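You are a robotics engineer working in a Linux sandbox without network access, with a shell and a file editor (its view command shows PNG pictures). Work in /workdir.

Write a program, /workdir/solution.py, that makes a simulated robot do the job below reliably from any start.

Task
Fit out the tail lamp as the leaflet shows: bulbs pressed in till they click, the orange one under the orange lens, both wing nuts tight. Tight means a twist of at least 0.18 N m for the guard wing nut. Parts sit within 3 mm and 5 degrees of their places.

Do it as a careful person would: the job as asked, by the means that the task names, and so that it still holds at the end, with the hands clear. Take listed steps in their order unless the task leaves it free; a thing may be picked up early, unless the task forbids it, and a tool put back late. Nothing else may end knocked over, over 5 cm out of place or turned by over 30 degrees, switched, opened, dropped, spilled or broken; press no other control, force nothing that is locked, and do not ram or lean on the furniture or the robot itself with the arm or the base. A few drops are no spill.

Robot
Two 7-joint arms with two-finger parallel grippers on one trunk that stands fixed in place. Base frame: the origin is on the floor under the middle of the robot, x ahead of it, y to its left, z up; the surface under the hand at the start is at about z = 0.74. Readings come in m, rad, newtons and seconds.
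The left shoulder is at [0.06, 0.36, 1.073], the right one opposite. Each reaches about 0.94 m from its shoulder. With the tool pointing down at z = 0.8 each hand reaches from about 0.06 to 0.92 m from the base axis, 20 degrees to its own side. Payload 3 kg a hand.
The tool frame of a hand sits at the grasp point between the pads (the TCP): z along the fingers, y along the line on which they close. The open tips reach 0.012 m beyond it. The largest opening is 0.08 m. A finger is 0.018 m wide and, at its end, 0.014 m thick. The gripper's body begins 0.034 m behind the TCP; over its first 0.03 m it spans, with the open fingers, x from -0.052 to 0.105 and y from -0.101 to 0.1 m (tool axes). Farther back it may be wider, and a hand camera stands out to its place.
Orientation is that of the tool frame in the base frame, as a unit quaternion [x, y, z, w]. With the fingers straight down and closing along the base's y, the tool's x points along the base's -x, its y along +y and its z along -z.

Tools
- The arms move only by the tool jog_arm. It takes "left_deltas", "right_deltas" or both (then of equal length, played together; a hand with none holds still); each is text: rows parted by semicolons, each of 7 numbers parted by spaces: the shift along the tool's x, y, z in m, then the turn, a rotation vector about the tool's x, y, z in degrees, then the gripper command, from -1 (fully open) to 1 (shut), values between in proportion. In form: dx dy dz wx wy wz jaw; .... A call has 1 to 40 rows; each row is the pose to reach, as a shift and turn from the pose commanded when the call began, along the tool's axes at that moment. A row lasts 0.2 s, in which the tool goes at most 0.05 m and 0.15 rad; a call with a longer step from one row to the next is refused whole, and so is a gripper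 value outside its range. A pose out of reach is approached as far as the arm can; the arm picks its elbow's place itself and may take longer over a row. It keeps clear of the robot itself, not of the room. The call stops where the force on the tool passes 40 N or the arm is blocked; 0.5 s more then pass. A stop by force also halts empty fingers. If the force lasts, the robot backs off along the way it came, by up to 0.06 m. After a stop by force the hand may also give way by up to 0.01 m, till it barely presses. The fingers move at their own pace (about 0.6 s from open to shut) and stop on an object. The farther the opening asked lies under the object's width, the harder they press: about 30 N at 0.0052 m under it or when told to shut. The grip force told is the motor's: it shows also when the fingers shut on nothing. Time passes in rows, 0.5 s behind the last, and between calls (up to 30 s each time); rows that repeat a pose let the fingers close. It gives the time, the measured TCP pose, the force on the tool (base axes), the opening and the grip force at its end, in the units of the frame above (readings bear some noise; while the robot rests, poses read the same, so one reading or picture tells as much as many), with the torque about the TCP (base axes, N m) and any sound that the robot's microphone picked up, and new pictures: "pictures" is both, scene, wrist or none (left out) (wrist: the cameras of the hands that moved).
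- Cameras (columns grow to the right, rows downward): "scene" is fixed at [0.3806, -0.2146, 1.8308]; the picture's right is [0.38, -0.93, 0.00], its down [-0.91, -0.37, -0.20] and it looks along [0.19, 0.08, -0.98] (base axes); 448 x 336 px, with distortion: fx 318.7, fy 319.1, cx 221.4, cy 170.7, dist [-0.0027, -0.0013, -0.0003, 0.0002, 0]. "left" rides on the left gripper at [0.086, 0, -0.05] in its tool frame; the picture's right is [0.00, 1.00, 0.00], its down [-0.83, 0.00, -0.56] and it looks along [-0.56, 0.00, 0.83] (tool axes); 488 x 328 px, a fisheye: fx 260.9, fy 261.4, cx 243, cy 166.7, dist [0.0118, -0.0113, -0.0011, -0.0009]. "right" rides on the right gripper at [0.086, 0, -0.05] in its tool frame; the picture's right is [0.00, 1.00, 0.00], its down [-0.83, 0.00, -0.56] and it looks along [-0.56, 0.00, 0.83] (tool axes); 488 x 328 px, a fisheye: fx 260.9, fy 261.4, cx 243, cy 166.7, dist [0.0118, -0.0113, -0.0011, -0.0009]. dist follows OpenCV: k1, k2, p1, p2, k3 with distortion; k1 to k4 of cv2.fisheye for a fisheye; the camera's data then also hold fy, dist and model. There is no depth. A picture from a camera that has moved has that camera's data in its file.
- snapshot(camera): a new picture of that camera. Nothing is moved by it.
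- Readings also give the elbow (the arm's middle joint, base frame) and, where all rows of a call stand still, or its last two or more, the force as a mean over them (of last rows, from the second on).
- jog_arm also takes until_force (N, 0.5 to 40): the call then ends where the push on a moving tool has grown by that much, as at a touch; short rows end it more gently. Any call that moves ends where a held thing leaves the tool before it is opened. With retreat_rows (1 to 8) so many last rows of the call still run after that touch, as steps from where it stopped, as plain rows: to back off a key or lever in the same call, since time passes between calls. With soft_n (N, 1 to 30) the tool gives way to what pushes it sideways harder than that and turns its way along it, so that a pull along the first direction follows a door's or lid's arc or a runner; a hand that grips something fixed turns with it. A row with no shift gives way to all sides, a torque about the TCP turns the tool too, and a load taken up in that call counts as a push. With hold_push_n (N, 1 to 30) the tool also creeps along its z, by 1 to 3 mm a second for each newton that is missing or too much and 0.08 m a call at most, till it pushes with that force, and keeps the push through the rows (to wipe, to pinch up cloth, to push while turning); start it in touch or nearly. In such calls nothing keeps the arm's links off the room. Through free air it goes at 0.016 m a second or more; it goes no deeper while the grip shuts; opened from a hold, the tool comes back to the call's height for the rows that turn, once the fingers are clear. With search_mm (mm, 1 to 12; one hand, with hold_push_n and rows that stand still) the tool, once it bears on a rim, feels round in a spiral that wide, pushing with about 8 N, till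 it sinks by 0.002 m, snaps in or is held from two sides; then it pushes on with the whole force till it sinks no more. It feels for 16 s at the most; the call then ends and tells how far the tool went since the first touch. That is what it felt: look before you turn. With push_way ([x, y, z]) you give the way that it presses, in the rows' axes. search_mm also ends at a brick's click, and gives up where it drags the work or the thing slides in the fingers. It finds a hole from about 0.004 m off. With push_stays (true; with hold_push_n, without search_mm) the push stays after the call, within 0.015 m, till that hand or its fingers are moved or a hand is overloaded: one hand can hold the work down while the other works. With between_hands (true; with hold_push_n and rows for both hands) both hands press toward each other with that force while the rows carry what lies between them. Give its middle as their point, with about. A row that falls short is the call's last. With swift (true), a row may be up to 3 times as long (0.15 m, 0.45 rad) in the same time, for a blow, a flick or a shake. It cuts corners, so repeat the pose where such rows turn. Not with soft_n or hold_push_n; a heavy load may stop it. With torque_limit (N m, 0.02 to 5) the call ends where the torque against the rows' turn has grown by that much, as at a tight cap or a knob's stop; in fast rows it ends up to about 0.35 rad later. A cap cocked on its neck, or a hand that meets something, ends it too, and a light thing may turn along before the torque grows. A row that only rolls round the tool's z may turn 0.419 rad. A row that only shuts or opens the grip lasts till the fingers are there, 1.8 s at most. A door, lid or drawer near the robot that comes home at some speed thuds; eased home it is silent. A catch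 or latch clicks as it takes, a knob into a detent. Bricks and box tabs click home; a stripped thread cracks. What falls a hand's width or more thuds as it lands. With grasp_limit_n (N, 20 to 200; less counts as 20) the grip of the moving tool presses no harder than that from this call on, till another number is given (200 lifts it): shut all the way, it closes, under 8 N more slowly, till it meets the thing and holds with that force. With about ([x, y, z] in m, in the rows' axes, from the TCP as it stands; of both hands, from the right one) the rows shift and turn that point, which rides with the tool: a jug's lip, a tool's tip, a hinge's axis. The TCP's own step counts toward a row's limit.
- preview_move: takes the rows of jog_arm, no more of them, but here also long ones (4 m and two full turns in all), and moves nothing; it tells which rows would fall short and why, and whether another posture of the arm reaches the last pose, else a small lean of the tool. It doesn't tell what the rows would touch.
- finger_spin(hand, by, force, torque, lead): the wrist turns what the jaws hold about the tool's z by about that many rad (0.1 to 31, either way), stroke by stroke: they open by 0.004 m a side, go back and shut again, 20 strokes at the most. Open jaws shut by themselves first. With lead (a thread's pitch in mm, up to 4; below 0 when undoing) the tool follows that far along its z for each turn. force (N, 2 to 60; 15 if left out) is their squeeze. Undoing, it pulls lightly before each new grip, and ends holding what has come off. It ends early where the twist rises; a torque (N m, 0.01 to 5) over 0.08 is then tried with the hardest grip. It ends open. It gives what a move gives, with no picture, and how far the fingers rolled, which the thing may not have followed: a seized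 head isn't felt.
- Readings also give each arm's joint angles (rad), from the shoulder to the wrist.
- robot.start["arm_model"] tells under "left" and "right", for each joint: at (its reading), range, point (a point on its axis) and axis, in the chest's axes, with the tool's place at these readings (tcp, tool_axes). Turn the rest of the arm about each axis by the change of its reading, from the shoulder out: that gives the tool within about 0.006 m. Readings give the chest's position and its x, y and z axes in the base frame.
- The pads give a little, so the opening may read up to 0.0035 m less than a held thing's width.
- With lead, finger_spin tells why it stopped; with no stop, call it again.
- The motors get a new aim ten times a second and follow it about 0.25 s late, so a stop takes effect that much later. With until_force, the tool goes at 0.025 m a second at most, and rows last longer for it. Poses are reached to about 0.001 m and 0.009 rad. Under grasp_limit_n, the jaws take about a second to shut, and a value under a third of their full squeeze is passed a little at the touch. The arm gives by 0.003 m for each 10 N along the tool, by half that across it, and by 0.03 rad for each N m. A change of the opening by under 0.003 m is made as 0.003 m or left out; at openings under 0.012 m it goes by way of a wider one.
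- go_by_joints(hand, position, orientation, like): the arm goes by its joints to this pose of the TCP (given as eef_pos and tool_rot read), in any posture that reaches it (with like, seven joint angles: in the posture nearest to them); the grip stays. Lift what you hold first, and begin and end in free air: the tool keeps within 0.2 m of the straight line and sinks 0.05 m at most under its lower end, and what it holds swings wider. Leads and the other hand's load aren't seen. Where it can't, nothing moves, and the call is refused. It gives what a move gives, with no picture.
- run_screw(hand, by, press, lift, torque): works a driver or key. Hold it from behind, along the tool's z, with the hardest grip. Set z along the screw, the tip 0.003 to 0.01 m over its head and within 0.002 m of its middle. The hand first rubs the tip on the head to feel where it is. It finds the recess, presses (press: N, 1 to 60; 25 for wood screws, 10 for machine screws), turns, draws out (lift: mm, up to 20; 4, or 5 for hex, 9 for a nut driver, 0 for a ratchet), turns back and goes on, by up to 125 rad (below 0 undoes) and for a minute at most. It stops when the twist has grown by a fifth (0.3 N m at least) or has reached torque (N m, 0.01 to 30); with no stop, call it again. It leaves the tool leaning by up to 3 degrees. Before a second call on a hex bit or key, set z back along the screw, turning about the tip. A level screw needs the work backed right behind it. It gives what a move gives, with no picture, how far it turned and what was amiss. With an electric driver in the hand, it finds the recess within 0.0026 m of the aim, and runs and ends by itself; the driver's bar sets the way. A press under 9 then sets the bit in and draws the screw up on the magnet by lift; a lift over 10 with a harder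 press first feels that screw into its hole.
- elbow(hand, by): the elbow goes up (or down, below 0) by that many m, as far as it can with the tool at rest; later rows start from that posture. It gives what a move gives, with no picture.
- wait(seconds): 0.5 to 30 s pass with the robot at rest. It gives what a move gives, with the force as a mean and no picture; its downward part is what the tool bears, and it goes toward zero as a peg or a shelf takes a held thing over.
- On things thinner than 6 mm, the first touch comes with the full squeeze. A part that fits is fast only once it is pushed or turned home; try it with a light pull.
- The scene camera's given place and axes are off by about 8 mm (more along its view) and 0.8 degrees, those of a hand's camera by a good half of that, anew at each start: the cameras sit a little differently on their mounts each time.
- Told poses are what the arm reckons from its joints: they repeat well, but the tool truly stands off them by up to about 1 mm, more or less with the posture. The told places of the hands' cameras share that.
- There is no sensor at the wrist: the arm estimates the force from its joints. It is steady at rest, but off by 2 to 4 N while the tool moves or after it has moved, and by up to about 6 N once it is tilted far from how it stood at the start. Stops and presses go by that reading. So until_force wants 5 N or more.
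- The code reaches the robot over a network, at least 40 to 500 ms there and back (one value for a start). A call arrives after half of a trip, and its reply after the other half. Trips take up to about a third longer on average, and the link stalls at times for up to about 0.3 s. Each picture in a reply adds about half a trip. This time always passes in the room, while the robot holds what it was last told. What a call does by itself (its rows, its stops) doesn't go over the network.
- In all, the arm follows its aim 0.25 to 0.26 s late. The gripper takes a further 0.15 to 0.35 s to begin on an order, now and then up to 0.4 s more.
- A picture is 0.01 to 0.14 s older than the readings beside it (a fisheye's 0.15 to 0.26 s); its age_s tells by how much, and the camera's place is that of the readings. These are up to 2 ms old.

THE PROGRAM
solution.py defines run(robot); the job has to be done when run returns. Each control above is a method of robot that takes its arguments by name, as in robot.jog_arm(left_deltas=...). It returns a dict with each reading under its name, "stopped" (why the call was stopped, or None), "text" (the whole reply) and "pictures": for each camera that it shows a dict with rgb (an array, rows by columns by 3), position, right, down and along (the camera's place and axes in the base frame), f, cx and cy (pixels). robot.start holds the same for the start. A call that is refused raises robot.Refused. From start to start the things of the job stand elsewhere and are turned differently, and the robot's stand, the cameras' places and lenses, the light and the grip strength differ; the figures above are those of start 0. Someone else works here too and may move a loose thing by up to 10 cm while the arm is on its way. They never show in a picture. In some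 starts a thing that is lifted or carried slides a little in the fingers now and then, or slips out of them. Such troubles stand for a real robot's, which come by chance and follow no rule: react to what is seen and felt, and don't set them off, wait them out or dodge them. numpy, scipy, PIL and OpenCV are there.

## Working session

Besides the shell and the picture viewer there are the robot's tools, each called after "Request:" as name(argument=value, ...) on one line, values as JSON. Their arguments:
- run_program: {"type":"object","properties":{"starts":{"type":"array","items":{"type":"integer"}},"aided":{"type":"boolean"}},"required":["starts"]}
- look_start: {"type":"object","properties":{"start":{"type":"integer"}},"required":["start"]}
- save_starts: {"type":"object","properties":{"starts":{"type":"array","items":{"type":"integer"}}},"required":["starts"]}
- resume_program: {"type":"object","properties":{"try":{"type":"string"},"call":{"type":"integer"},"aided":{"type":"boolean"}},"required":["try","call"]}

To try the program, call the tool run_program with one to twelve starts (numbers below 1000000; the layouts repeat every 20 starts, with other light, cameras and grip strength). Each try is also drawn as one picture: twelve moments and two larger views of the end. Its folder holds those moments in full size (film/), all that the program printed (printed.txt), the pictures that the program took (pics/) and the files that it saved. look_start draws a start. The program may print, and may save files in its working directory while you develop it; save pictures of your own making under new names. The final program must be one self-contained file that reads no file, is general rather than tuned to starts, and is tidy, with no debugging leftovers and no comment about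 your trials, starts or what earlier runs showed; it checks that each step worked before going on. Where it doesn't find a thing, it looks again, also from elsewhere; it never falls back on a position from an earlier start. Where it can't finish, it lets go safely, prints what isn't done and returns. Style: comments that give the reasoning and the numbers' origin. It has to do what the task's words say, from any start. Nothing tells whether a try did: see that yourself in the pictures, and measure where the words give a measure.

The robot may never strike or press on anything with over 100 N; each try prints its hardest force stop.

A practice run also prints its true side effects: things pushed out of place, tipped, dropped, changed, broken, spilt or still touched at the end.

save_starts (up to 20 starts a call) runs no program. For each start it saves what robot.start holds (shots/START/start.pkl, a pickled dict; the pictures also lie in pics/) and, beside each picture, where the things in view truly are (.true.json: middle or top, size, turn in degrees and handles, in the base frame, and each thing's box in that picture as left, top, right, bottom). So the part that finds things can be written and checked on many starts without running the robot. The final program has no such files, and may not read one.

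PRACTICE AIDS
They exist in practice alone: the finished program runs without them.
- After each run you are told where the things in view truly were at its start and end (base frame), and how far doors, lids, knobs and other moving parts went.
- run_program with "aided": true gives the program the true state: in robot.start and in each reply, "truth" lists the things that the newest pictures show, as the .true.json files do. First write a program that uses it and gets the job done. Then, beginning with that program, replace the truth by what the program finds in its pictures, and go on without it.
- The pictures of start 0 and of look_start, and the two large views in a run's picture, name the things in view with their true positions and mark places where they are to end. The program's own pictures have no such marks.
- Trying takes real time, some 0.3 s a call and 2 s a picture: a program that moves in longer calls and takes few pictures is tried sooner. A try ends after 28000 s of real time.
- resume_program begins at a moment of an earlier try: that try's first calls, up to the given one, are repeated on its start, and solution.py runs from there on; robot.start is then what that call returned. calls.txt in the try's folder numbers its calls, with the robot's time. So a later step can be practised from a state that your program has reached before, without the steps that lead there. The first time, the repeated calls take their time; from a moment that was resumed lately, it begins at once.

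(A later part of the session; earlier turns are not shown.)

```bash
cd /workdir && cat src/d_lamp.py src/e_bench.py
```

```text
# ------------------------------------------------------------------------------------------------
# Finding the lamp, and with it the true seat of each hand camera
# ------------------------------------------------------------------------------------------------

TABLE_Z, BOARD_Z, HOUSING_Z = 0.740, 0.752, 0.790
SOCKET_Z = 0.7736  # top of the four pale socket discs, 22 mm across


@dataclass
class Lamp:
    """The lamp's frame, with its origin on the floor under the middle of the socket row."""
    middle: np.ndarray
    yaw: float

    @property
    def axes(self):
        return turn(Z, self.yaw)

    def at(self, x, y, z):
        return at_height(self.middle, 0) + self.axes @ [x, y, z]

    def place(self, blocks):
        return [b.placed(self.at(0, 0, 0), self.axes) for b in blocks]


def find_socket_row(view):
    """The lamp, roughly: four pale discs in a row, each in a black well. None if not seen."""
    points = grid(np.array([0.6, 0.0, SOCKET_Z]), 0.24, 0.42, 2 * MM)
    seen = view.sample(np.ones(view.rgb.shape[:2], np.float32), points) > 0.99
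    light = np.log(view.sample(view.rgb.mean(2), points) + 8)
    radius = np.hypot(*np.mgrid[-12:13, -12:13]) * 2 * MM
    disc, well = radius <= 10 * MM, (radius >= 19 * MM) & (radius <= 24 * MM)
    brightest_well = cv2.dilate(light, well.astype(np.uint8))
    contrast = cv2.filter2D(light, -1, disc / disc.sum()) - brightest_well
    contrast = cv2.dilate(np.clip(contrast, 0, 0.5) * seen, np.ones((3, 3), np.uint8))
    best = (0.0, None, None)
    for yaw in range(-30, 31):
        total = sum(np.roll(contrast, np.round(-y * way(yaw + 90)[:2] / (2 * MM)).astype(int), (0, 1))
                    for y in SOCKET_YS)
        total = cv2.GaussianBlur(total, (0, 0), 1.0)
        if total.max() > best[0]:
            best = (total.max(), points[np.unravel_index(total.argmax(), total.shape)], yaw)
    return Lamp(*best[1:]) if best[0] > 1.6 else None


def socket_pixel(view, guess):
    """Where the socket disc near the guess shows in the picture; None unless it is seen whole."""
    step = 0.25 * MM
    for half in (0.028, 0.018):
        points = grid(guess, half, half, step)
        grey = view.sample(view.rgb.mean(2), points)
        pale = grey > (np.percentile(grey, 92) + np.percentile(grey, 30)) / 2
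        outlines = cv2.findContours(pale.astype(np.uint8), cv2.RETR_EXTERNAL, cv2.CHAIN_APPROX_NONE)[0]
        discs = []
        for outline in outlines:
            radius = cv2.minEnclosingCircle(outline)[1]
            if 9 * MM < radius * step < 14 * MM and cv2.contourArea(outline) > 0.88 * np.pi * radius ** 2:
                discs.append(cv2.moments(outline))
        if len(discs) != 1:
            return None
        guess = points[0, 0] + np.array([discs[0]["m01"], discs[0]["m10"], 0]) / discs[0]["m00"] * step
    return view.pixels(guess)


def calibrate(views, rough):
    """Fits a camera's mount and the lamp's place to the socket discs, as seen from several sides.

    The mount's told place is off by millimetres, while the fits of this job leave about one.
    """
    seen = [(view, y, socket_pixel(view, rough.at(0, y, SOCKET_Z))) for view in views for y in SOCKET_YS]
    seen = [s for s in seen if s[2] is not None]

    def misses(q):
        for view in views:
            view.calibrate(q[:6], view.dark_grey)
        errors = [view.pixels(at_height(q[6:8], SOCKET_Z) + y * way(q[8] + 90)) - uv for view, y, uv in seen]
        return np.concatenate(errors + [q[:3] / 0.025, q[3:6] / 0.05])  # a weak pull to the told mount

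    fit = least_squares(misses, np.r_[np.zeros(6), rough.middle[:2], rough.yaw], x_scale=[MM] * 8 + [0.1],
                        loss="soft_l1", f_scale=0.4)
    if len(seen) < 2 * len(views) or np.median(np.abs(misses(fit.x))) > 0.5:
        raise Trouble("the sockets were not seen well enough to place the camera")
    return fit.x[:6], Lamp(at_height(fit.x[6:8], SOCKET_Z), fit.x[8])


def housing_colour(views, lamp):
    """The mean colour of the housing's top between the wells, without its glints."""
    strips = np.concatenate([grid(lamp.at(0, y, HOUSING_Z), 0.03, 0.006, 2 * MM) for y in (-0.084, 0, 0.084)])
    colours = np.concatenate([view.sample(view.rgb, strips).reshape(-1, 3) for view in views])
    colours = colours[colours.min(1) > 1]
    return colours[colours[:, 1] <= np.percentile(colours[:, 1], 80)].mean(0)


# ------------------------------------------------------------------------------------------------
# The bench: what is fixed round the lamp, and where the parts were last seen
# ------------------------------------------------------------------------------------------------

# Blocks in the lamp's frame (x away from the robot, y to its left, z from the floor).
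TABLE = block((-330, 430), (-575, 575), (600, 740))
WALL = block((-900, 900), (-700, -575), (600, 2000))
BOARD = block((-58.5, 260), (-398, 398), (740, 752))
HOUSING = block((-45, 45), (-191, 191), (752, 790), 12)
LABEL_STRIP = block((-57, 46), (-193, 193), (752, 755))
GROMMET = block((-9, 9), (185, 204), (755, 780))
STUDS = [block((-3, 3), (y - 3, y + 3), (790, 812), 3) for y in (STUD_Y / MM, -STUD_Y / MM)]
HOLDERS = [block((x - 9, x + 9), (y - 14, y + 14), (752, 764)) for x in (-13, 46.5) for y in (249.5, 309)]
PEGS = [block((119, 124), (y - 2.5, y + 2.5), (752, 760), 2.5) for y in (249, 314)]
LEAFLET = block((-2, 60), (-240, 240), (0, 310)).placed(np.array([0.283, 0, TABLE_Z]), turn(Y, 30))

# Where each kind belongs: its places along the lamp, as the leaflet shows them, and the height of its middle.
SEATS = {ORANGE_BULB: (SOCKET_YS[:1], 0.787), CLEAR_BULB: (SOCKET_YS[1:], 0.787), BOWL: (SOCKET_YS, 0.773),
         ORANGE_LENS: (SOCKET_YS[:1], 0.801), RED_LENS: (SOCKET_YS[1:3], 0.801), WHITE_LENS: (SOCKET_YS[3:], 0.801),
         GUARD: ((0,), 0.814), NUT: ((STUD_Y, -STUD_Y), 0.807)}

GOOD_MATCH = 0.5  # right fits come to 0.6 to 0.95, wrong ones to under 0.45
MAP_STEP = 2.5 * MM  # of the maps in which parts are searched


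class Bench:
    def __init__(self, lamp):
        self.lamp = lamp
        self.loose, self.fitted = [], []
        self.ground = lamp.place([TABLE, BOARD])
        self.fixed = lamp.place([*HOLDERS, *PEGS, WALL, LEAFLET])

    def surface(self, points):
        """The height of the table or the board under these points."""
        return np.where(self.ground[1].distance(np.asarray(points) * [1, 1, 0] + Z * 0.746) < 0, BOARD_Z, TABLE_Z)

    def on_lamp(self, part):
        return self.lamp.place([HOUSING])[0].distance(at_height(part.centre, 0.77)) < 0

    def off_wall(self, point):
        """The nearest point at which a hand can turn freely; its camera stands out by 0.113 m."""
        wall = self.fixed[-2]
        return point + wall.axes[:, 1] * max(0.14 - wall.distance(point), 0)

    def lamp_blocks(self):
        return self.lamp.place([HOUSING, LABEL_STRIP, GROMMET, *STUDS]) + [b for p in self.fitted for b in p.blocks]

    def obstacles(self, but=()):
        return self.fixed + self.lamp_blocks() + [b for p in self.loose if p not in but for b in p.blocks]

    def missing(self, kind):
        return kind.count - sum(p.kind is kind for p in self.loose + self.fitted)

    def free_seats(self, kind):
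        """The parts of this kind that are still to be fitted, as they are to sit. The sockets' slots run along the lamp."""
        ys, z = SEATS[kind]
        seats = [Part(kind, self.lamp.at(0, y, z), self.lamp.axes @ turn(Z, 90 if kind in BULBS else 0)) for y in ys]
        return [seat for seat in seats
                if not any(p.kind is kind and level_distance(p.centre, seat.centre) < 0.02 for p in self.fitted)]

    def seat(self, kind):
        return self.free_seats(kind)[0]

    def follow_lamp(self, views):
        """The lamp stands loose. Its outline tells its place to 3 mm, so only a farther move is taken for real."""
        views = [view.without([b.grown(2 * MM) for p in self.fitted for b in p.blocks]) for view in views]
        was = Part(LAMP_BODY, at_height(self.lamp.middle, HOUSING_Z), self.lamp.axes)
        now = refine(was, views, (0.02, 0.02, 1e-5, 0.001, 0.001, 10))
        if now.match > GOOD_MATCH and np.linalg.norm(now.corners - was.corners, axis=1).max() > 3.5 * MM:
            self.fitted = [p.within(was.centre, was.axes).placed(now.centre, now.axes) for p in self.fitted]
            self.lamp = Lamp(now.centre, bearing(now.axes[:, 0]))

    def update(self, views, middle, half):
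        """Brings what is known of the loose parts up to date, in a square round this point.

        What isn't found on the bench is looked for on the lamp, where it may have fallen.
        """
        beside = [view.without([b.grown(2 * MM) for b in self.lamp_blocks() + self.fixed[-1:]]) for view in views]
        near = [p for p in self.loose
                if np.abs(p.centre - middle)[:2].max() < half and best_views(p, views if self.on_lamp(p) else beside)]
        self.loose = [p for p in self.loose if p not in near]
        for part in self.loose:
            cover(part, views + beside)
        bench = grid(at_height(middle, 0), min(half + 0.1, 0.32), half + 0.1, MAP_STEP)
        bench[..., 2] = self.surface(bench)
        for kind in KINDS:
            for part in near:
                if part.kind is kind:
                    self.admit(part, views if self.on_lamp(part) else beside)
            self.admit_missing(kind, self.guesses(kind, beside, bench), beside)
        top = grid(at_height(self.lamp.middle, HOUSING_Z), 0.08, 0.23, MAP_STEP)
        for kind in KINDS:
            if self.missing(kind):
                guesses = chain([self.seat(kind)], self.guesses(kind, views, top))
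                self.admit_missing(kind, filter(self.on_lamp, guesses), views)
        for seat in self.free_seats(BOWL):
            if self.missing(BOWL) and bowl_shows(seat, best_views(seat, views)):
                self.fitted.append(seat)

    def admit_missing(self, kind, guesses, views):
        while self.missing(kind) and (guess := next(guesses, None)):
            self.admit(guess, views)

    def admit(self, guess, views):
        """Fits the guess to the pictures, and keeps it if it matches and can lie there."""
        clear = best_views(guess, views)
        if not clear or guess.filled(clear) < -0.7:
            return
        part = settle(guess, clear)
        seen = part.match > GOOD_MATCH and part.filled(views) > part.kind.least_fill and best_views(part, clear)
        if seen and self.can_lie(part):
            cover(part, views)
            self.loose.append(self.rested(part, unit(part.centre - np.mean([v.place for v in clear], 0))))

    def can_lie(self, part):
        """Whether there is room for a loose part in this pose. What has sunk into a well can't be taken up."""
        if self.on_lamp(part):
            twins = [p for p in self.fitted + self.loose if p.kind is part.kind or {p.kind, part.kind} == set(BULBS)]
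            alone = all(np.linalg.norm(p.centre - part.centre) > 0.015 for p in twins)
            return alone and HOUSING_Z < part.centre[2] < HOUSING_Z + 0.06
        lies = TABLE_Z - 0.008 < part.hull[:, 2].min() < BOARD_Z + 0.02
        return lies and distances(part.skin, self.obstacles(), 0.01).min() > -0.007

    def rested(self, part, sight):
        """Pictures tell distance and tilt least well, so a part that nearly lies flat is laid flat."""
        axes, off = part.axes, wrap(part.tilt, 90)
        if abs(off) < 7:
            axes = turn(np.cross(axes[:, 2], Z), off) @ axes
        gap = distances(Part(part.kind, part.centre, axes).hull, self.ground, 0.01).min()
        return Part(part.kind, part.centre - sight / sight[2] * gap * (gap < 0.004), axes, part.match)

    def guesses(self, kind, views, points):
        """Likely poses of this kind on a lattice: where its shape from above best fits a map of its colour."""
        shown = kind.rests[0][1] + np.vstack([corners for corners, _ in kind.pieces])[:, 2].mean() * kind.rests[0][0][2, 2]
        colour = np.array([view.sample(view.likeness(kind.colour), points + Z * shown) for view in views])
        evidence = colour.sum(0) / np.maximum(1, (colour != 0).sum(0)).astype(np.float32)
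        evidence *= self.ground[0].distance(points * [1, 1, 0] + 0.67 * Z) < -0.02  # what lies beyond the table is pale too
        poses = [(turn(Z, yaw) @ axes, height) for axes, height in kind.rests for yaw in kind.yaws]
        reach = int(max(np.linalg.norm(corners, axis=1).max() for corners, _ in kind.pieces) / MAP_STEP) + 4
        scores = []
        for axes, _ in poses:
            shape = Part(kind, np.zeros(3), axes).draw((2 * reach + 1,) * 2, lambda p: p[:, 1::-1] / MAP_STEP + reach)
            rim = cv2.dilate(shape, np.ones((7, 7), np.uint8)) - cv2.dilate(shape, np.ones((3, 3), np.uint8))
            template = 0.7 * shape / shape.sum() - 0.3 * rim / rim.sum()
            scores.append(cv2.filter2D(evidence, -1, template, borderType=cv2.BORDER_CONSTANT))
        score, which = np.max(scores, 0), np.argmax(scores, 0)
        for _ in range(12):
            cell = np.unravel_index(score.argmax(), score.shape)
            if score[cell] < 0.0:
                return
            axes, height = poses[which[cell]]
            yield Part(kind, points[cell] + Z * height, axes)
            score[np.linalg.norm(points - points[cell], axis=-1) < 0.6 * reach * MAP_STEP] = -1


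def best_views(part, views):
    """The two nearest views that show most of the part."""
    enough = 0.45 if part.kind is GUARD else 0.7
    clear = [view for view in views if part.visible(view) > enough]
    return sorted(clear, key=lambda view: np.linalg.norm(view.place - part.centre))[:2]


def bowl_shows(seat, views):
    """The far wall of an empty well is under half as light as the housing, that of a bowl about twice as light."""
    lights = []
    for view in views:
        wall = seat.centre + np.array([[0.024 * way(bearing(seat.centre - view.place) + b) + 0.006 * Z
                                        for b in range(-80, 81, 10)]])
        lights.extend(view.sample(view.rgb[..., 1], wall)[view.sample(1 - view.hidden, wall) > 0] / view.dark_grey[1])
    return len(lights) > 8 and np.median(lights) > 1.25


def cover(part, views):
    """Hides a part that is accounted for, so that it isn't taken for something else."""
    for view in views:
        if part.visible(view) > 0:
            view.hidden |= cv2.dilate(part.silhouette(view), np.ones((3, 3), np.uint8))
```

```bash
cd /workdir && cat src/f_grasps.py src/g_worker.py
```

```text
# ------------------------------------------------------------------------------------------------
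# Grasps: the ways to take each kind of part, and the room that the hand needs for them
# ------------------------------------------------------------------------------------------------

@dataclass(eq=False)
class Grasp:
    tcp: np.ndarray
    axes: np.ndarray
    opening: float  # on the way in and out
    width: float  # that the jaws read when shut on the part
    cost: float = 0.0
    slack: float = 2.5 * MM  # by how much that reading may be off
    feel: float = 0.0  # how much deeper the fingers may go, to rest on what is under them
    attitude: np.ndarray = None  # how the hand is to lean when it lays the part down, if not as it took it

    @property
    def pose(self):
        return self.tcp, self.axes

    def backed_off(self, distance):
        return self.tcp - distance * self.axes[:, 2], self.axes

    def resembles(self, other):
        return np.linalg.norm(self.tcp - other.tcp) < 0.007 and abs(self.axes[:, 1] @ other.axes[:, 1]) > 0.85


def round_grasps(part, direct):
    """Across a bowl or lens. The fingertips reach 14 mm under a bowl's rim, and stay 4 mm over a lens's flange."""
    rise, width = (0.009, 0.057) if part.kind is BOWL else (0.008, 0.056)
    ups = [part.axes[:, 2]] if direct else [part.axes[:, 2], Z]
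    for up, yaw, lean in product(ups, range(0, 360, 15), (0, 8) if direct else (0, 12, 24)):
        axes = frame(way(yaw), -up) @ turn(Y, -lean)
        for opening, extra in ((0.070, 0), (0.064, 1)):
            yield Grasp(part.at((rise + lean / 10 * MM) * Z), axes, opening, width, lean / 4 + extra)


def bulb_grasps(part, direct):
    """A direct grasp takes the collar's end, camera toward the blade, and leaves the dome to the other hand."""
    dome = part.axes[:, 2]
    level = unit(at_height(dome, 0))
    ways = [(frame(-dome, -Z + dome * dome[2]), (-6, -9))]
    if not direct:
        ways = [(frame(side * level, -Z), (-9, -3, 3, 9, 15)) for side in (1, -1)]
    for axes, alongs in ways:
        for along, roll, rise, opening in product(alongs, (0, 12, -12, 24, -24), (4, 6, 8), (28, 25)):
            rolled = axes @ turn(X, roll)
            cost = abs(roll) / 8 + (rise - 4) / 4 + (28 - opening) / 3 + abs(along - (-6 if direct else 3)) / 6
            yield Grasp(part.centre + (along * dome - rise * rolled[:, 2]) * MM, rolled, opening * MM, 0.019, cost)
    if direct:
        return
    for side, aside in product((90, -90), (0, 3, -3)):
        axes = frame(turn(Z, side) @ level, -Z)  # end to end, for a bulb that lies against something
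        yield Grasp(part.centre + (aside * axes[:, 0] + 5 * Z) * MM, axes, 0.054, 0.045, 6 + abs(aside) / 3, 5 * MM)
    # A bulb wedged between things is pinched by the very tips, which hold till 3 mm over its axis.
    for side, along, roll, rise in product((1, -1), (-6, 3, 9), (0, 12, -12), (13, 15.5)):
        axes = frame(side * dome, -Z + dome * dome[2]) @ turn(X, roll)
        cost = 4 + abs(roll) / 8 + (rise - 13) + abs(along - 3) / 6
        yield Grasp(part.centre + (along * dome - rise * axes[:, 2]) * MM, axes, 0.026, 0.018, cost, 3.5 * MM, 3 * MM)


def guard_grasps(part, direct):
    """By the middle of its bar, 14 by 6 mm. A leaning hand reaches farther, but lets the guard rock."""
    for side, lean, rise in product((1, -1), (0,) if direct else range(10, 40, 3), (-2, 4)):
        outward = unit(part.axes[:, 0] * part.axes[0, 0])
        axes = turn(np.cross(outward, Z), lean) @ frame(side * np.cross(Z, outward), -Z)
        width = 0.0136 if direct else 0.0155
        yield Grasp(part.at(0.016 * Z) - rise * MM * axes[:, 2], axes, 0.028, width, (lean + rise + 2) / 10)


def standing(nut):
    return nut.tilt < 30


def nut_grasps(part, direct):
    """A standing nut is taken by its body, with the pads along the wings, and goes to its stud.

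    A nut on its side is pinched between base and wings, and goes to the other hand; the left wrist
    can only offer it with the wings toward the tool's -y. All other grasps serve to lay it so. Its wings
    lie only 4 mm high, so the fingertips go down till they touch.
    """
    if standing(part):
        for side in (1, -1):
            yield Grasp(part.centre + 0.004 * Z, frame(side * part.axes[:, 0], -Z), 0.023, 0.0135)
        return
    ground = max(part.hull[:, 2].min(), BOARD_Z if part.centre[2] > BOARD_Z + 3 * MM else TABLE_Z)
    wings = unit(at_height(part.axes[:, 2], 0))

    def reaching(point, axes):
        """The TCP that has the point in line with the fingers, whose lowest edge is 1.5 mm over the ground."""
        height = ground + 1.5 * MM + 0.009 * abs(axes[2, 0]) - FINGERTIP * axes[2, 2]
        return point + axes[:, 2] * (height - point[2]) / axes[2, 2]

    if direct:
        for lean in (0, 9, -9, 18, -18):
            axes = frame(np.cross(wings, Z), -Z) @ turn(Y, lean)
            if abs(part.tilt - 90) < 12 and abs(axes[:, 2] @ part.axes[:, 0]) < 0.4:
                cost = abs(abs(lean) - 9) / 12
                yield Grasp(reaching(part.centre - MM * wings, axes), axes, 0.028, 0.0173, cost, 1.5 * MM, 3 * MM)
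        return
    if part.tilt > 102 and abs(part.axes[2, 0]) < 0.17:  # on both wing tips: it is tipped onto its side
        for side, lean in product((1, -1), (16, 0)):
            axes = frame(side * wings, -Z) @ turn(Y, -lean * side)
            attitude = turn(np.cross(wings, Z), part.tilt - 85) @ axes
            yield Grasp(reaching(part.at(0.0023 * Z), axes), axes, 0.040, 0.031, 1 - lean / 16, 3 * MM, 3 * MM, attitude)
    for yaw, lean, aside in product(bearing(wings) + np.arange(0, 360, 15), (0, 8, 16, 24), (0, 5, -5)):
        axes = frame(way(yaw), -Z) @ turn(Y, -lean)
        span = (part.corners - part.centre) @ axes[:, 1]
        middle = part.centre + axes[:, 1] * (span.max() + span.min()) / 2 + aside * MM * way(yaw)
        askew = abs(wrap(yaw - bearing(wings) - 90, 180))
        cost = 4 + lean / 8 + askew / 5 + abs(aside) / 3
        yield Grasp(reaching(middle, axes), axes, round(np.ptp(span) + 0.009, 3), 0.020, cost, 0.014, 3 * MM)


def grasps(part, direct):
    """The direct grasps serve to fit the part; the others only to lay it down in a better place."""
    ways = {CLEAR_BULB: bulb_grasps, ORANGE_BULB: bulb_grasps, GUARD: guard_grasps, NUT: nut_grasps}
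    return ways.get(part.kind, round_grasps)(part, direct)


@lru_cache
def hand_skin(opening, width):
    """Points on the hand, with the fingers both open and shut, and the extra room that each needs.

    The body meets things far harder than the fingers do, so it keeps farther off.
    """
    fingers = np.vstack([b.skin(0.0045) for b in finger_blocks(opening) + finger_blocks(width)])
    body = np.vstack([b.skin(0.012) for b in BODY_BLOCKS])
    return np.vstack([fingers, body]), np.r_[np.zeros(len(fingers)), np.full(len(body), 5 * MM)]


def room(poses, opening, width, obstacles, cap):
    """The gap between the hand and the nearest obstacle in each of the poses."""
    points, extra = hand_skin(opening, width)
    placed = np.array([tcp + points @ axes.T for tcp, axes in poses])
    return np.minimum((distances(placed, obstacles, cap + extra.max()) - extra).min(1), cap)


def ranked(hand, options, obstacles, ground):
    """The grasps that this hand can reach and has room for, as (cost, grasp), the best first."""
    scored, ample = [], 6 * MM
    # Fingers may come close to the ground's top at no cost, but not to the board's edge.
    obstacles = obstacles + [b.placed(-ample * Z, np.eye(3)) for b in ground]
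    for g in options:
        if hand.within_reach(*g.pose) and room([g.pose], g.opening, g.width, ground, MM)[0] > 0:
            gap = room([g.pose], g.opening, g.width, obstacles, ample)[0]
            if gap > 1.2 * MM:
                scored.append((g.cost + ((ample - gap) / (2 * MM)) ** 2 + (hand.wring(*g.pose) / 120) ** 2, g))
    return sorted(scored, key=lambda pair: pair[0])


# ------------------------------------------------------------------------------------------------
# Moving about the bench: looking, picking up and laying down
# ------------------------------------------------------------------------------------------------

# Looks at the sockets for calibration: (place along the lamp, distance, yaw, pitch), for the left arm.
CALIBRATION_LOOKS = ((0.11, 0.2, 0, 30), (0.09, 0.17, -90, 5), (-0.08, 0.2, 0, 0), (0, 0.17, 80, 5))
# Looks over the whole bench, from 0.28 m: (x, y in the lamp's frame, pitch).
SURVEY_LOOKS = {"left": ((0, 0.27, 20), (0.14, 0.29, 5), (-0.08, 0.06, 20), (0.15, 0.05, 0)),
                "right": ((0.15, -0.03, 0), (0.12, -0.32, 5), (-0.03, -0.32, 20))}
# Where parts are laid down: behind the lamp, or on the lane in front of the board, which both hands reach with ease.
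LANE_X = -0.13
SPOT_XS = (0.125, LANE_X, LANE_X - 0.05, LANE_X - 0.1)


class Worker:
    def __init__(self, robot):
        self.readings = dict(robot.start)
        self.left, self.right = self.hands = [Hand(robot, self.readings, name) for name in ("left", "right")]
        self.bench, self.calibrated = None, False
        self.rounds = 0  # of troubles so far; looks are varied by it, so that a poor one isn't repeated
        self.failed = []  # the grasps that went wrong, which count against those like them

    def other(self, hand):
        return self.right if hand is self.left else self.left

    def nearer_hand(self, part):
        return self.left if part.centre[1] > self.left.midline else self.right

    def park(self, hand):
        rest = np.array([0.42, hand.midline + 0.41 * hand.side, 1.0])
        if np.linalg.norm(hand.tcp - rest) > 0.02:
            self.travel(hand, (rest, DOWN), alone=False)

    def travel(self, hand, pose, alone=True):
        """Goes up, across and down. Across is off the wall, and as low as is clear, so that what slips doesn't fall far."""
        if alone:
            self.park(self.other(hand))
        goal, axes = pose
        ends = [self.bench.off_wall(point) if self.bench else point for point in (hand.tcp, goal)]
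        obstacles = self.bench.obstacles() + self.bench.ground if self.bench else []
        load = hand.held.skin[::3] if hand.held else np.zeros((1, 3))
        for floor in (min(hand.tcp[2], goal[2]) if self.bench else 1.0) + np.arange(0, 0.25, 0.015):
            up, over = (at_height(point, max(point[2], floor)) for point in ends)
            joints = hand.posture((over, axes))
            if joints is None:
                raise Trouble(f"the {hand.name} hand can't reach where it is needed")
            swing = [hand.pose_at(q) for q in np.linspace(hand.read("joint angles"), joints, 30)]
            swing = [(tcp + (up - hand.tcp) * (1 - n / 29), rotation) for n, (tcp, rotation) in enumerate(swing)]
            carried = np.array([tcp + load @ rotation.T for tcp, rotation in swing])
            if min(distances(carried, obstacles, 0.02).min(),
                   room(swing, round(hand.width, 2), round(hand.opening, 2), obstacles, 0.02).min()) > 0.018:
                break
        if np.linalg.norm(up - hand.tcp) > MM or (hand.opening > 0 and abs(hand.opening - hand.width) > 0.004):
            hand.move((up, hand.axes))
        hand.swing_to((over, axes), joints)
        if np.linalg.norm(over - goal) > MM:
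            hand.move((at_height(goal, over[2]), axes), pose)

    def look(self, hand):
        return hand.look().without([b.grown(0.01) for b in self.other(hand).blocks])

    def look_at(self, hand, point, distance, yaw, pitch):
        """Where the arm is too short for that look, the hand leans outward."""
        axes = turn(Z, yaw) @ turn(Y, pitch) @ DOWN
        poses = [sighting(point, distance, turn(way(hand.outward(point) - 90), lean) @ axes) for lean in range(0, 50, 10)]
        hand.opening = 0.08
        self.travel(hand, next((pose for pose in poses if hand.within_reach(*pose)), poses[0]))
        return self.look(hand)

    def find_lamp(self):
        """Finds the lamp and calibrates both cameras on it. The right arm's reckoning sets the frame."""
        for x, y in ((0.6, 0), (0.6, -0.15), (0.5, 0.1), (0.7, 0), (0.45, -0.1)):
            first = self.look_at(self.right, np.array([x, y, SOCKET_Z]), 0.32, 0, 15)
            rough = find_socket_row(first)
            if rough:
                break
        else:
            raise Trouble("the lamp was not found")
        self.bench, lamps = Bench(rough), []
        self.left.midline = self.right.midline = rough.middle[1]
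        for hand, views in ((self.right, [first]), (self.left, [])):
            hand.bias = np.zeros(3)
            for y, distance, yaw, pitch in CALIBRATION_LOOKS + ((0, 0.3, 0, 15),) * (not views):
                point = rough.at(0.01 * (self.rounds % 3), y * hand.side, SOCKET_Z)
                views.append(self.look_at(hand, point, distance, yaw * hand.side, pitch))
            hand.mount, lamp = calibrate(views, rough)
            hand.dark_grey = housing_colour(views, lamp)
            lamps.append(lamp)
        self.left.bias = lamps[1].middle - lamps[0].middle
        self.bench, self.calibrated = Bench(lamps[0]), True

    def survey(self):
        """Looks over the whole bench; after troubles, from other places that reach farther out."""
        spread, farther = ((1, 0), (1.25, 0), (1, -0.1), (0.8, 0.03))[self.rounds % 4]
        views = []
        for hand in sorted(self.hands, key=lambda h: abs(h.tcp[1] - h.midline)):
            for x, y, pitch in SURVEY_LOOKS[hand.name]:
                views.append(self.look_at(hand, self.bench.lamp.at(x + farther, y * spread, BOARD_Z), 0.28, 0, pitch))
        self.bench.follow_lamp(views)
        self.bench.update(views, self.bench.lamp.at(0, 0, 0), 0.6)

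    def close_views(self, hand, part):
        """Two views from a quarter turn apart, as near and as upright as there is room and reach for."""
        outward, views = hand.outward(part.centre), []
        sides = sorted((1, -1), key=lambda s: angle_between(hand.axes[:, 0], -way(outward + 45 * s)))
        nearest, spread, swing = (0.2, 0.08, 20) if part.kind is GUARD else (0.15, 0, 45)
        for side in sides:
            yaw = outward + swing * side + (0, -25, 25)[self.rounds % 3]
            point = part.centre + spread * side * unit(part.axes[:, 1] * part.axes[1, 1])
            poses = [sighting(point, nearest + farther, tool(yaw, lean, outward))
                     for farther in (0, 0.03, 0.06, 0.1) for lean in (0, 12, 24, 36)]
            poses = [(self.bench.off_wall(tcp), axes) for tcp, axes in poses]
            gaps = room(poses, 0.08, 0.08, self.bench.obstacles(), 0.02)
            good = [pose for pose, gap in zip(poses, gaps) if gap > 0.016 and hand.within_reach(*pose)]
            if not good:
                raise Trouble(f"the {hand.name} hand can't look at the {part.kind.name}")
            hand.opening = 0.08
            self.travel(hand, good[0])
            views.append(self.look(hand))
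        return views

    def inspect(self, hand, part):
        """Looks closely at a part and its neighbours; gives those that were seen anew."""
        before = list(self.bench.loose)
        self.bench.update(self.close_views(hand, part), part.centre, 0.05)
        return [p for p in self.bench.loose if p not in before and level_distance(p.centre, part.centre) < 0.06]

    def placing(self, hand, held, width):
        """The hand's best pose for setting the held part on its seat; None if it can't.

        A bulb first only meets its socket. The fingers don't fit into the well beside a bowl, so
        that is let go with their tips 2 mm over the housing, when it is round its bulb already.
        """
        seat, options = self.bench.seat(held.kind), []
        overs = (9.6,) if held.kind in BULBS else (22, 24, 26, 29) if held.kind is BOWL else (0,)
        for over, yaw in product(overs, range(0, 360, 15 if held.kind in (BOWL, *LENSES) else 180)):
            axes = turn(Z, yaw) @ seat.axes @ held.axes.T
            tcp = seat.centre + over * MM * Z - axes @ held.centre
            cost = angle_between(axes[:, 0], hand.axes[:, 0]) / 180 + 2 * over
            options.append(Grasp(tcp, axes, round(width + 0.009, 3), round(width, 3), cost))
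        return next((g for _, g in ranked(hand, options, self.bench.obstacles(), self.bench.ground)), None)

    def plans(self, parts, hands):
        """Ways to go on, the best first, as (direct, hand, part, grasp).

        Either a part is taken so that one of these hands can fit it, or it is first moved to a
        better place, which costs as much as a gap of only 2 mm, or else a neighbour is moved away.
        """
        neighbours = [p for p in self.bench.loose
                      if p not in parts and any(distances(q.skin, p.blocks, 0.05).min() < 0.03 for q in parts)]
        tiers = ((0, 4, parts, hands), (4, 14, parts, self.hands), (14, np.inf, neighbours, self.hands))
        options = []
        for price, next_price, candidates, takers in tiers:
            for part, hand in product(candidates, takers):
                far_side = max(0, hand.side * (hand.midline - part.centre[1])) / 0.1
                ways = [replace(g, cost=g.cost + price + far_side + 6 * sum(map(g.resembles, self.failed)))
                        for g in grasps(part, direct=not price)]
                good = ranked(hand, ways, self.bench.obstacles([part]), self.bench.ground)
                options += [(cost, not price, hand, part, grasp) for cost, grasp in good[:8]]
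            options.sort(key=lambda option: option[0])
            while options and options[0][0] < next_price:
                _, direct, hand, part, grasp = options.pop(0)
                needs_seat = direct and part.kind not in (*BULBS, NUT)
                if not needs_seat or self.placing(hand, part.within(*grasp.pose), grasp.width):
                    yield direct, hand, part, grasp

    def fetch(self, kinds, hands, wanted=lambda part: True):
        """Takes up a part so that one of these hands can fit it, and gives that hand.

        What has fallen on the lamp goes first, and else the easiest part, which makes room round the
        others. A hand takes only what its own camera has seen from close by.
        """
        inspected = {}
        for _ in range(16):
            if not any(p.kind in kinds for p in self.bench.loose):
                self.survey()
            parts = [p for p in self.bench.loose if p.kind in kinds and wanted(p)]
            parts = list(filter(self.bench.on_lamp, parts)) or parts
            if not parts:
                raise Trouble(f"no {kinds[0].name} lies as it is needed")
            for direct, hand, part, grasp in self.plans(parts, hands):
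                if hand.posture(grasp.pose) is not None:
                    break
            else:
                part = next((p for p in parts if p not in inspected), None)
                if part is None:
                    raise Trouble(f"there is no room to take the {parts[0].kind.name}")
                hand = self.nearer_hand(part)
            if inspected.get(part) is not hand:
                inspected.update({p: hand for p in self.inspect(hand, part)})
                continue
            self.pick(hand, part, grasp)
            if direct:
                return hand
            self.lay_down(hand, hands[0] if len(hands) == 1 else hand, grasp.attitude)
            inspected = {}
        raise Trouble(f"the {kinds[0].name} could not be brought to lie well")

    def pick(self, hand, part, grasp):
        hand.opening = grasp.opening
        self.travel(hand, grasp.backed_off(0.04))
        hand.home_in(grasp.backed_off(0.04))
        # A last look, since someone may have moved the part while the arm was on its way.
        view = self.look(hand)
        again = refine(part, [view], (0.01, 0.01, 0.001, 3, 3, 20))
        if again.match < 0.35 or across(again.centre - part.centre, part.centre - view.place) > 2.5 * MM:
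            self.bench.loose.remove(part)
            raise Trouble(f"the {part.kind.name} is no longer where it was seen")
        short = hand.feel(grasp.backed_off(-grasp.feel), force=7 if grasp.feel else 10) - grasp.feel
        if short > 3 * MM:
            self.failed.append(grasp)
            raise Trouble(f"the fingers met something {short / MM:.0f} mm over the {part.kind.name}")
        hand.shut(part.kind.grip)
        if abs(hand.width - grasp.width) > grasp.slack:
            self.failed.append(grasp)
            raise Trouble(f"the grip on the {part.kind.name} reads {hand.width / MM:.1f} mm")
        # The pads have centred and squared the part between them.
        hand.held = part.within(hand.tcp, grasp.axes)
        hand.held.centre[1] = part.within(*grasp.pose).centre[1]
        self.bench.loose.remove(part)
        hand.shift(0.03 * Z)

    def lower(self, hand, pose, beyond=2 * MM, start=0.02):
        """Lowers the held part till it touches; tells how far over the pose that was."""
        tcp, axes = pose
        self.travel(hand, (tcp + start * Z, axes))
        hand.home_in((tcp + start * Z, axes))
        hand.feel((tcp - beyond * Z, axes), slowly=beyond + 4 * MM)
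        return hand.tcp[2] - tcp[2]

    def let_go(self, hand, spread=0.009):
        hand.open(min(0.08, hand.width + spread))
        hand.shift(-0.04 * hand.axes[:, 2])

    def free_spots(self, hand, attitude):
        """Poses in which the hand can lay its part down. What falls may bounce 0.15 m, so the table's edge costs."""
        held, width, obstacles = hand.held, round(hand.width, 3), self.bench.obstacles()
        opening = round(width + 0.01, 3)
        points, extra = hand_skin(opening, width)
        yaws = np.array([90, -90]) - bearing(attitude @ held.axes[:, 1]) if held.kind is GUARD else range(0, 360, 20)
        for axes in (turn(Z, yaw) @ attitude for yaw in yaws):
            hanging = held.placed(np.zeros(3), axes)
            lowest, skin = min(hanging.hull[:, 2].min(), (points @ axes[2] - extra).min()), hanging.skin[::5]
            for x, y in product(SPOT_XS, np.arange(-0.24, 0.33, 0.04)):
                tcp = self.bench.lamp.at(x, y, BOARD_Z if x > 0 else TABLE_Z) - at_height(hanging.centre, lowest)
                if hand.within_reach(tcp, axes) and min(level_distance(tcp, h.shoulder) for h in self.hands) > 0.38:
                    gap = distances(skin + tcp, obstacles, 0.04).min()
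                    cost = (0.04 - gap) * 60 + level_distance(tcp, hand.tcp) * 5 + (hand.wring(tcp, axes) / 150) ** 2
                    if gap > 0.015:
                        yield Grasp(tcp, axes, opening, width, cost + 15 * max(-x, 0))

    def lay_down(self, hand, next_hand, attitude=None):
        """Lays the held part on a free spot, if it can so that the next hand has a good grasp of it there."""
        obstacles = self.bench.obstacles()
        spots = sorted(self.free_spots(hand, hand.axes if attitude is None else attitude), key=lambda spot: spot.cost)

        def handy(spot):
            part = hand.held.placed(*spot.pose)
            first = sorted(list(grasps(part, True)) or grasps(part, False), key=lambda grasp: grasp.cost)[:2]
            return any(cost < first[0].cost + 1.5 for cost, _ in ranked(next_hand, first, obstacles, self.bench.ground))

        for spot in chain(filter(handy, spots), spots):
            if any(cost < spot.cost + 2 for cost, _ in ranked(hand, [spot], obstacles, [])) and hand.posture(spot.pose) is not None:
                self.lower(hand, spot.pose, beyond=MM)
                self.bench.loose.append(hand.held.placed(hand.tcp, hand.axes))
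                return self.let_go(hand, 0.01)
        raise Trouble(f"there is no free spot for the {hand.held.kind.name}")
```

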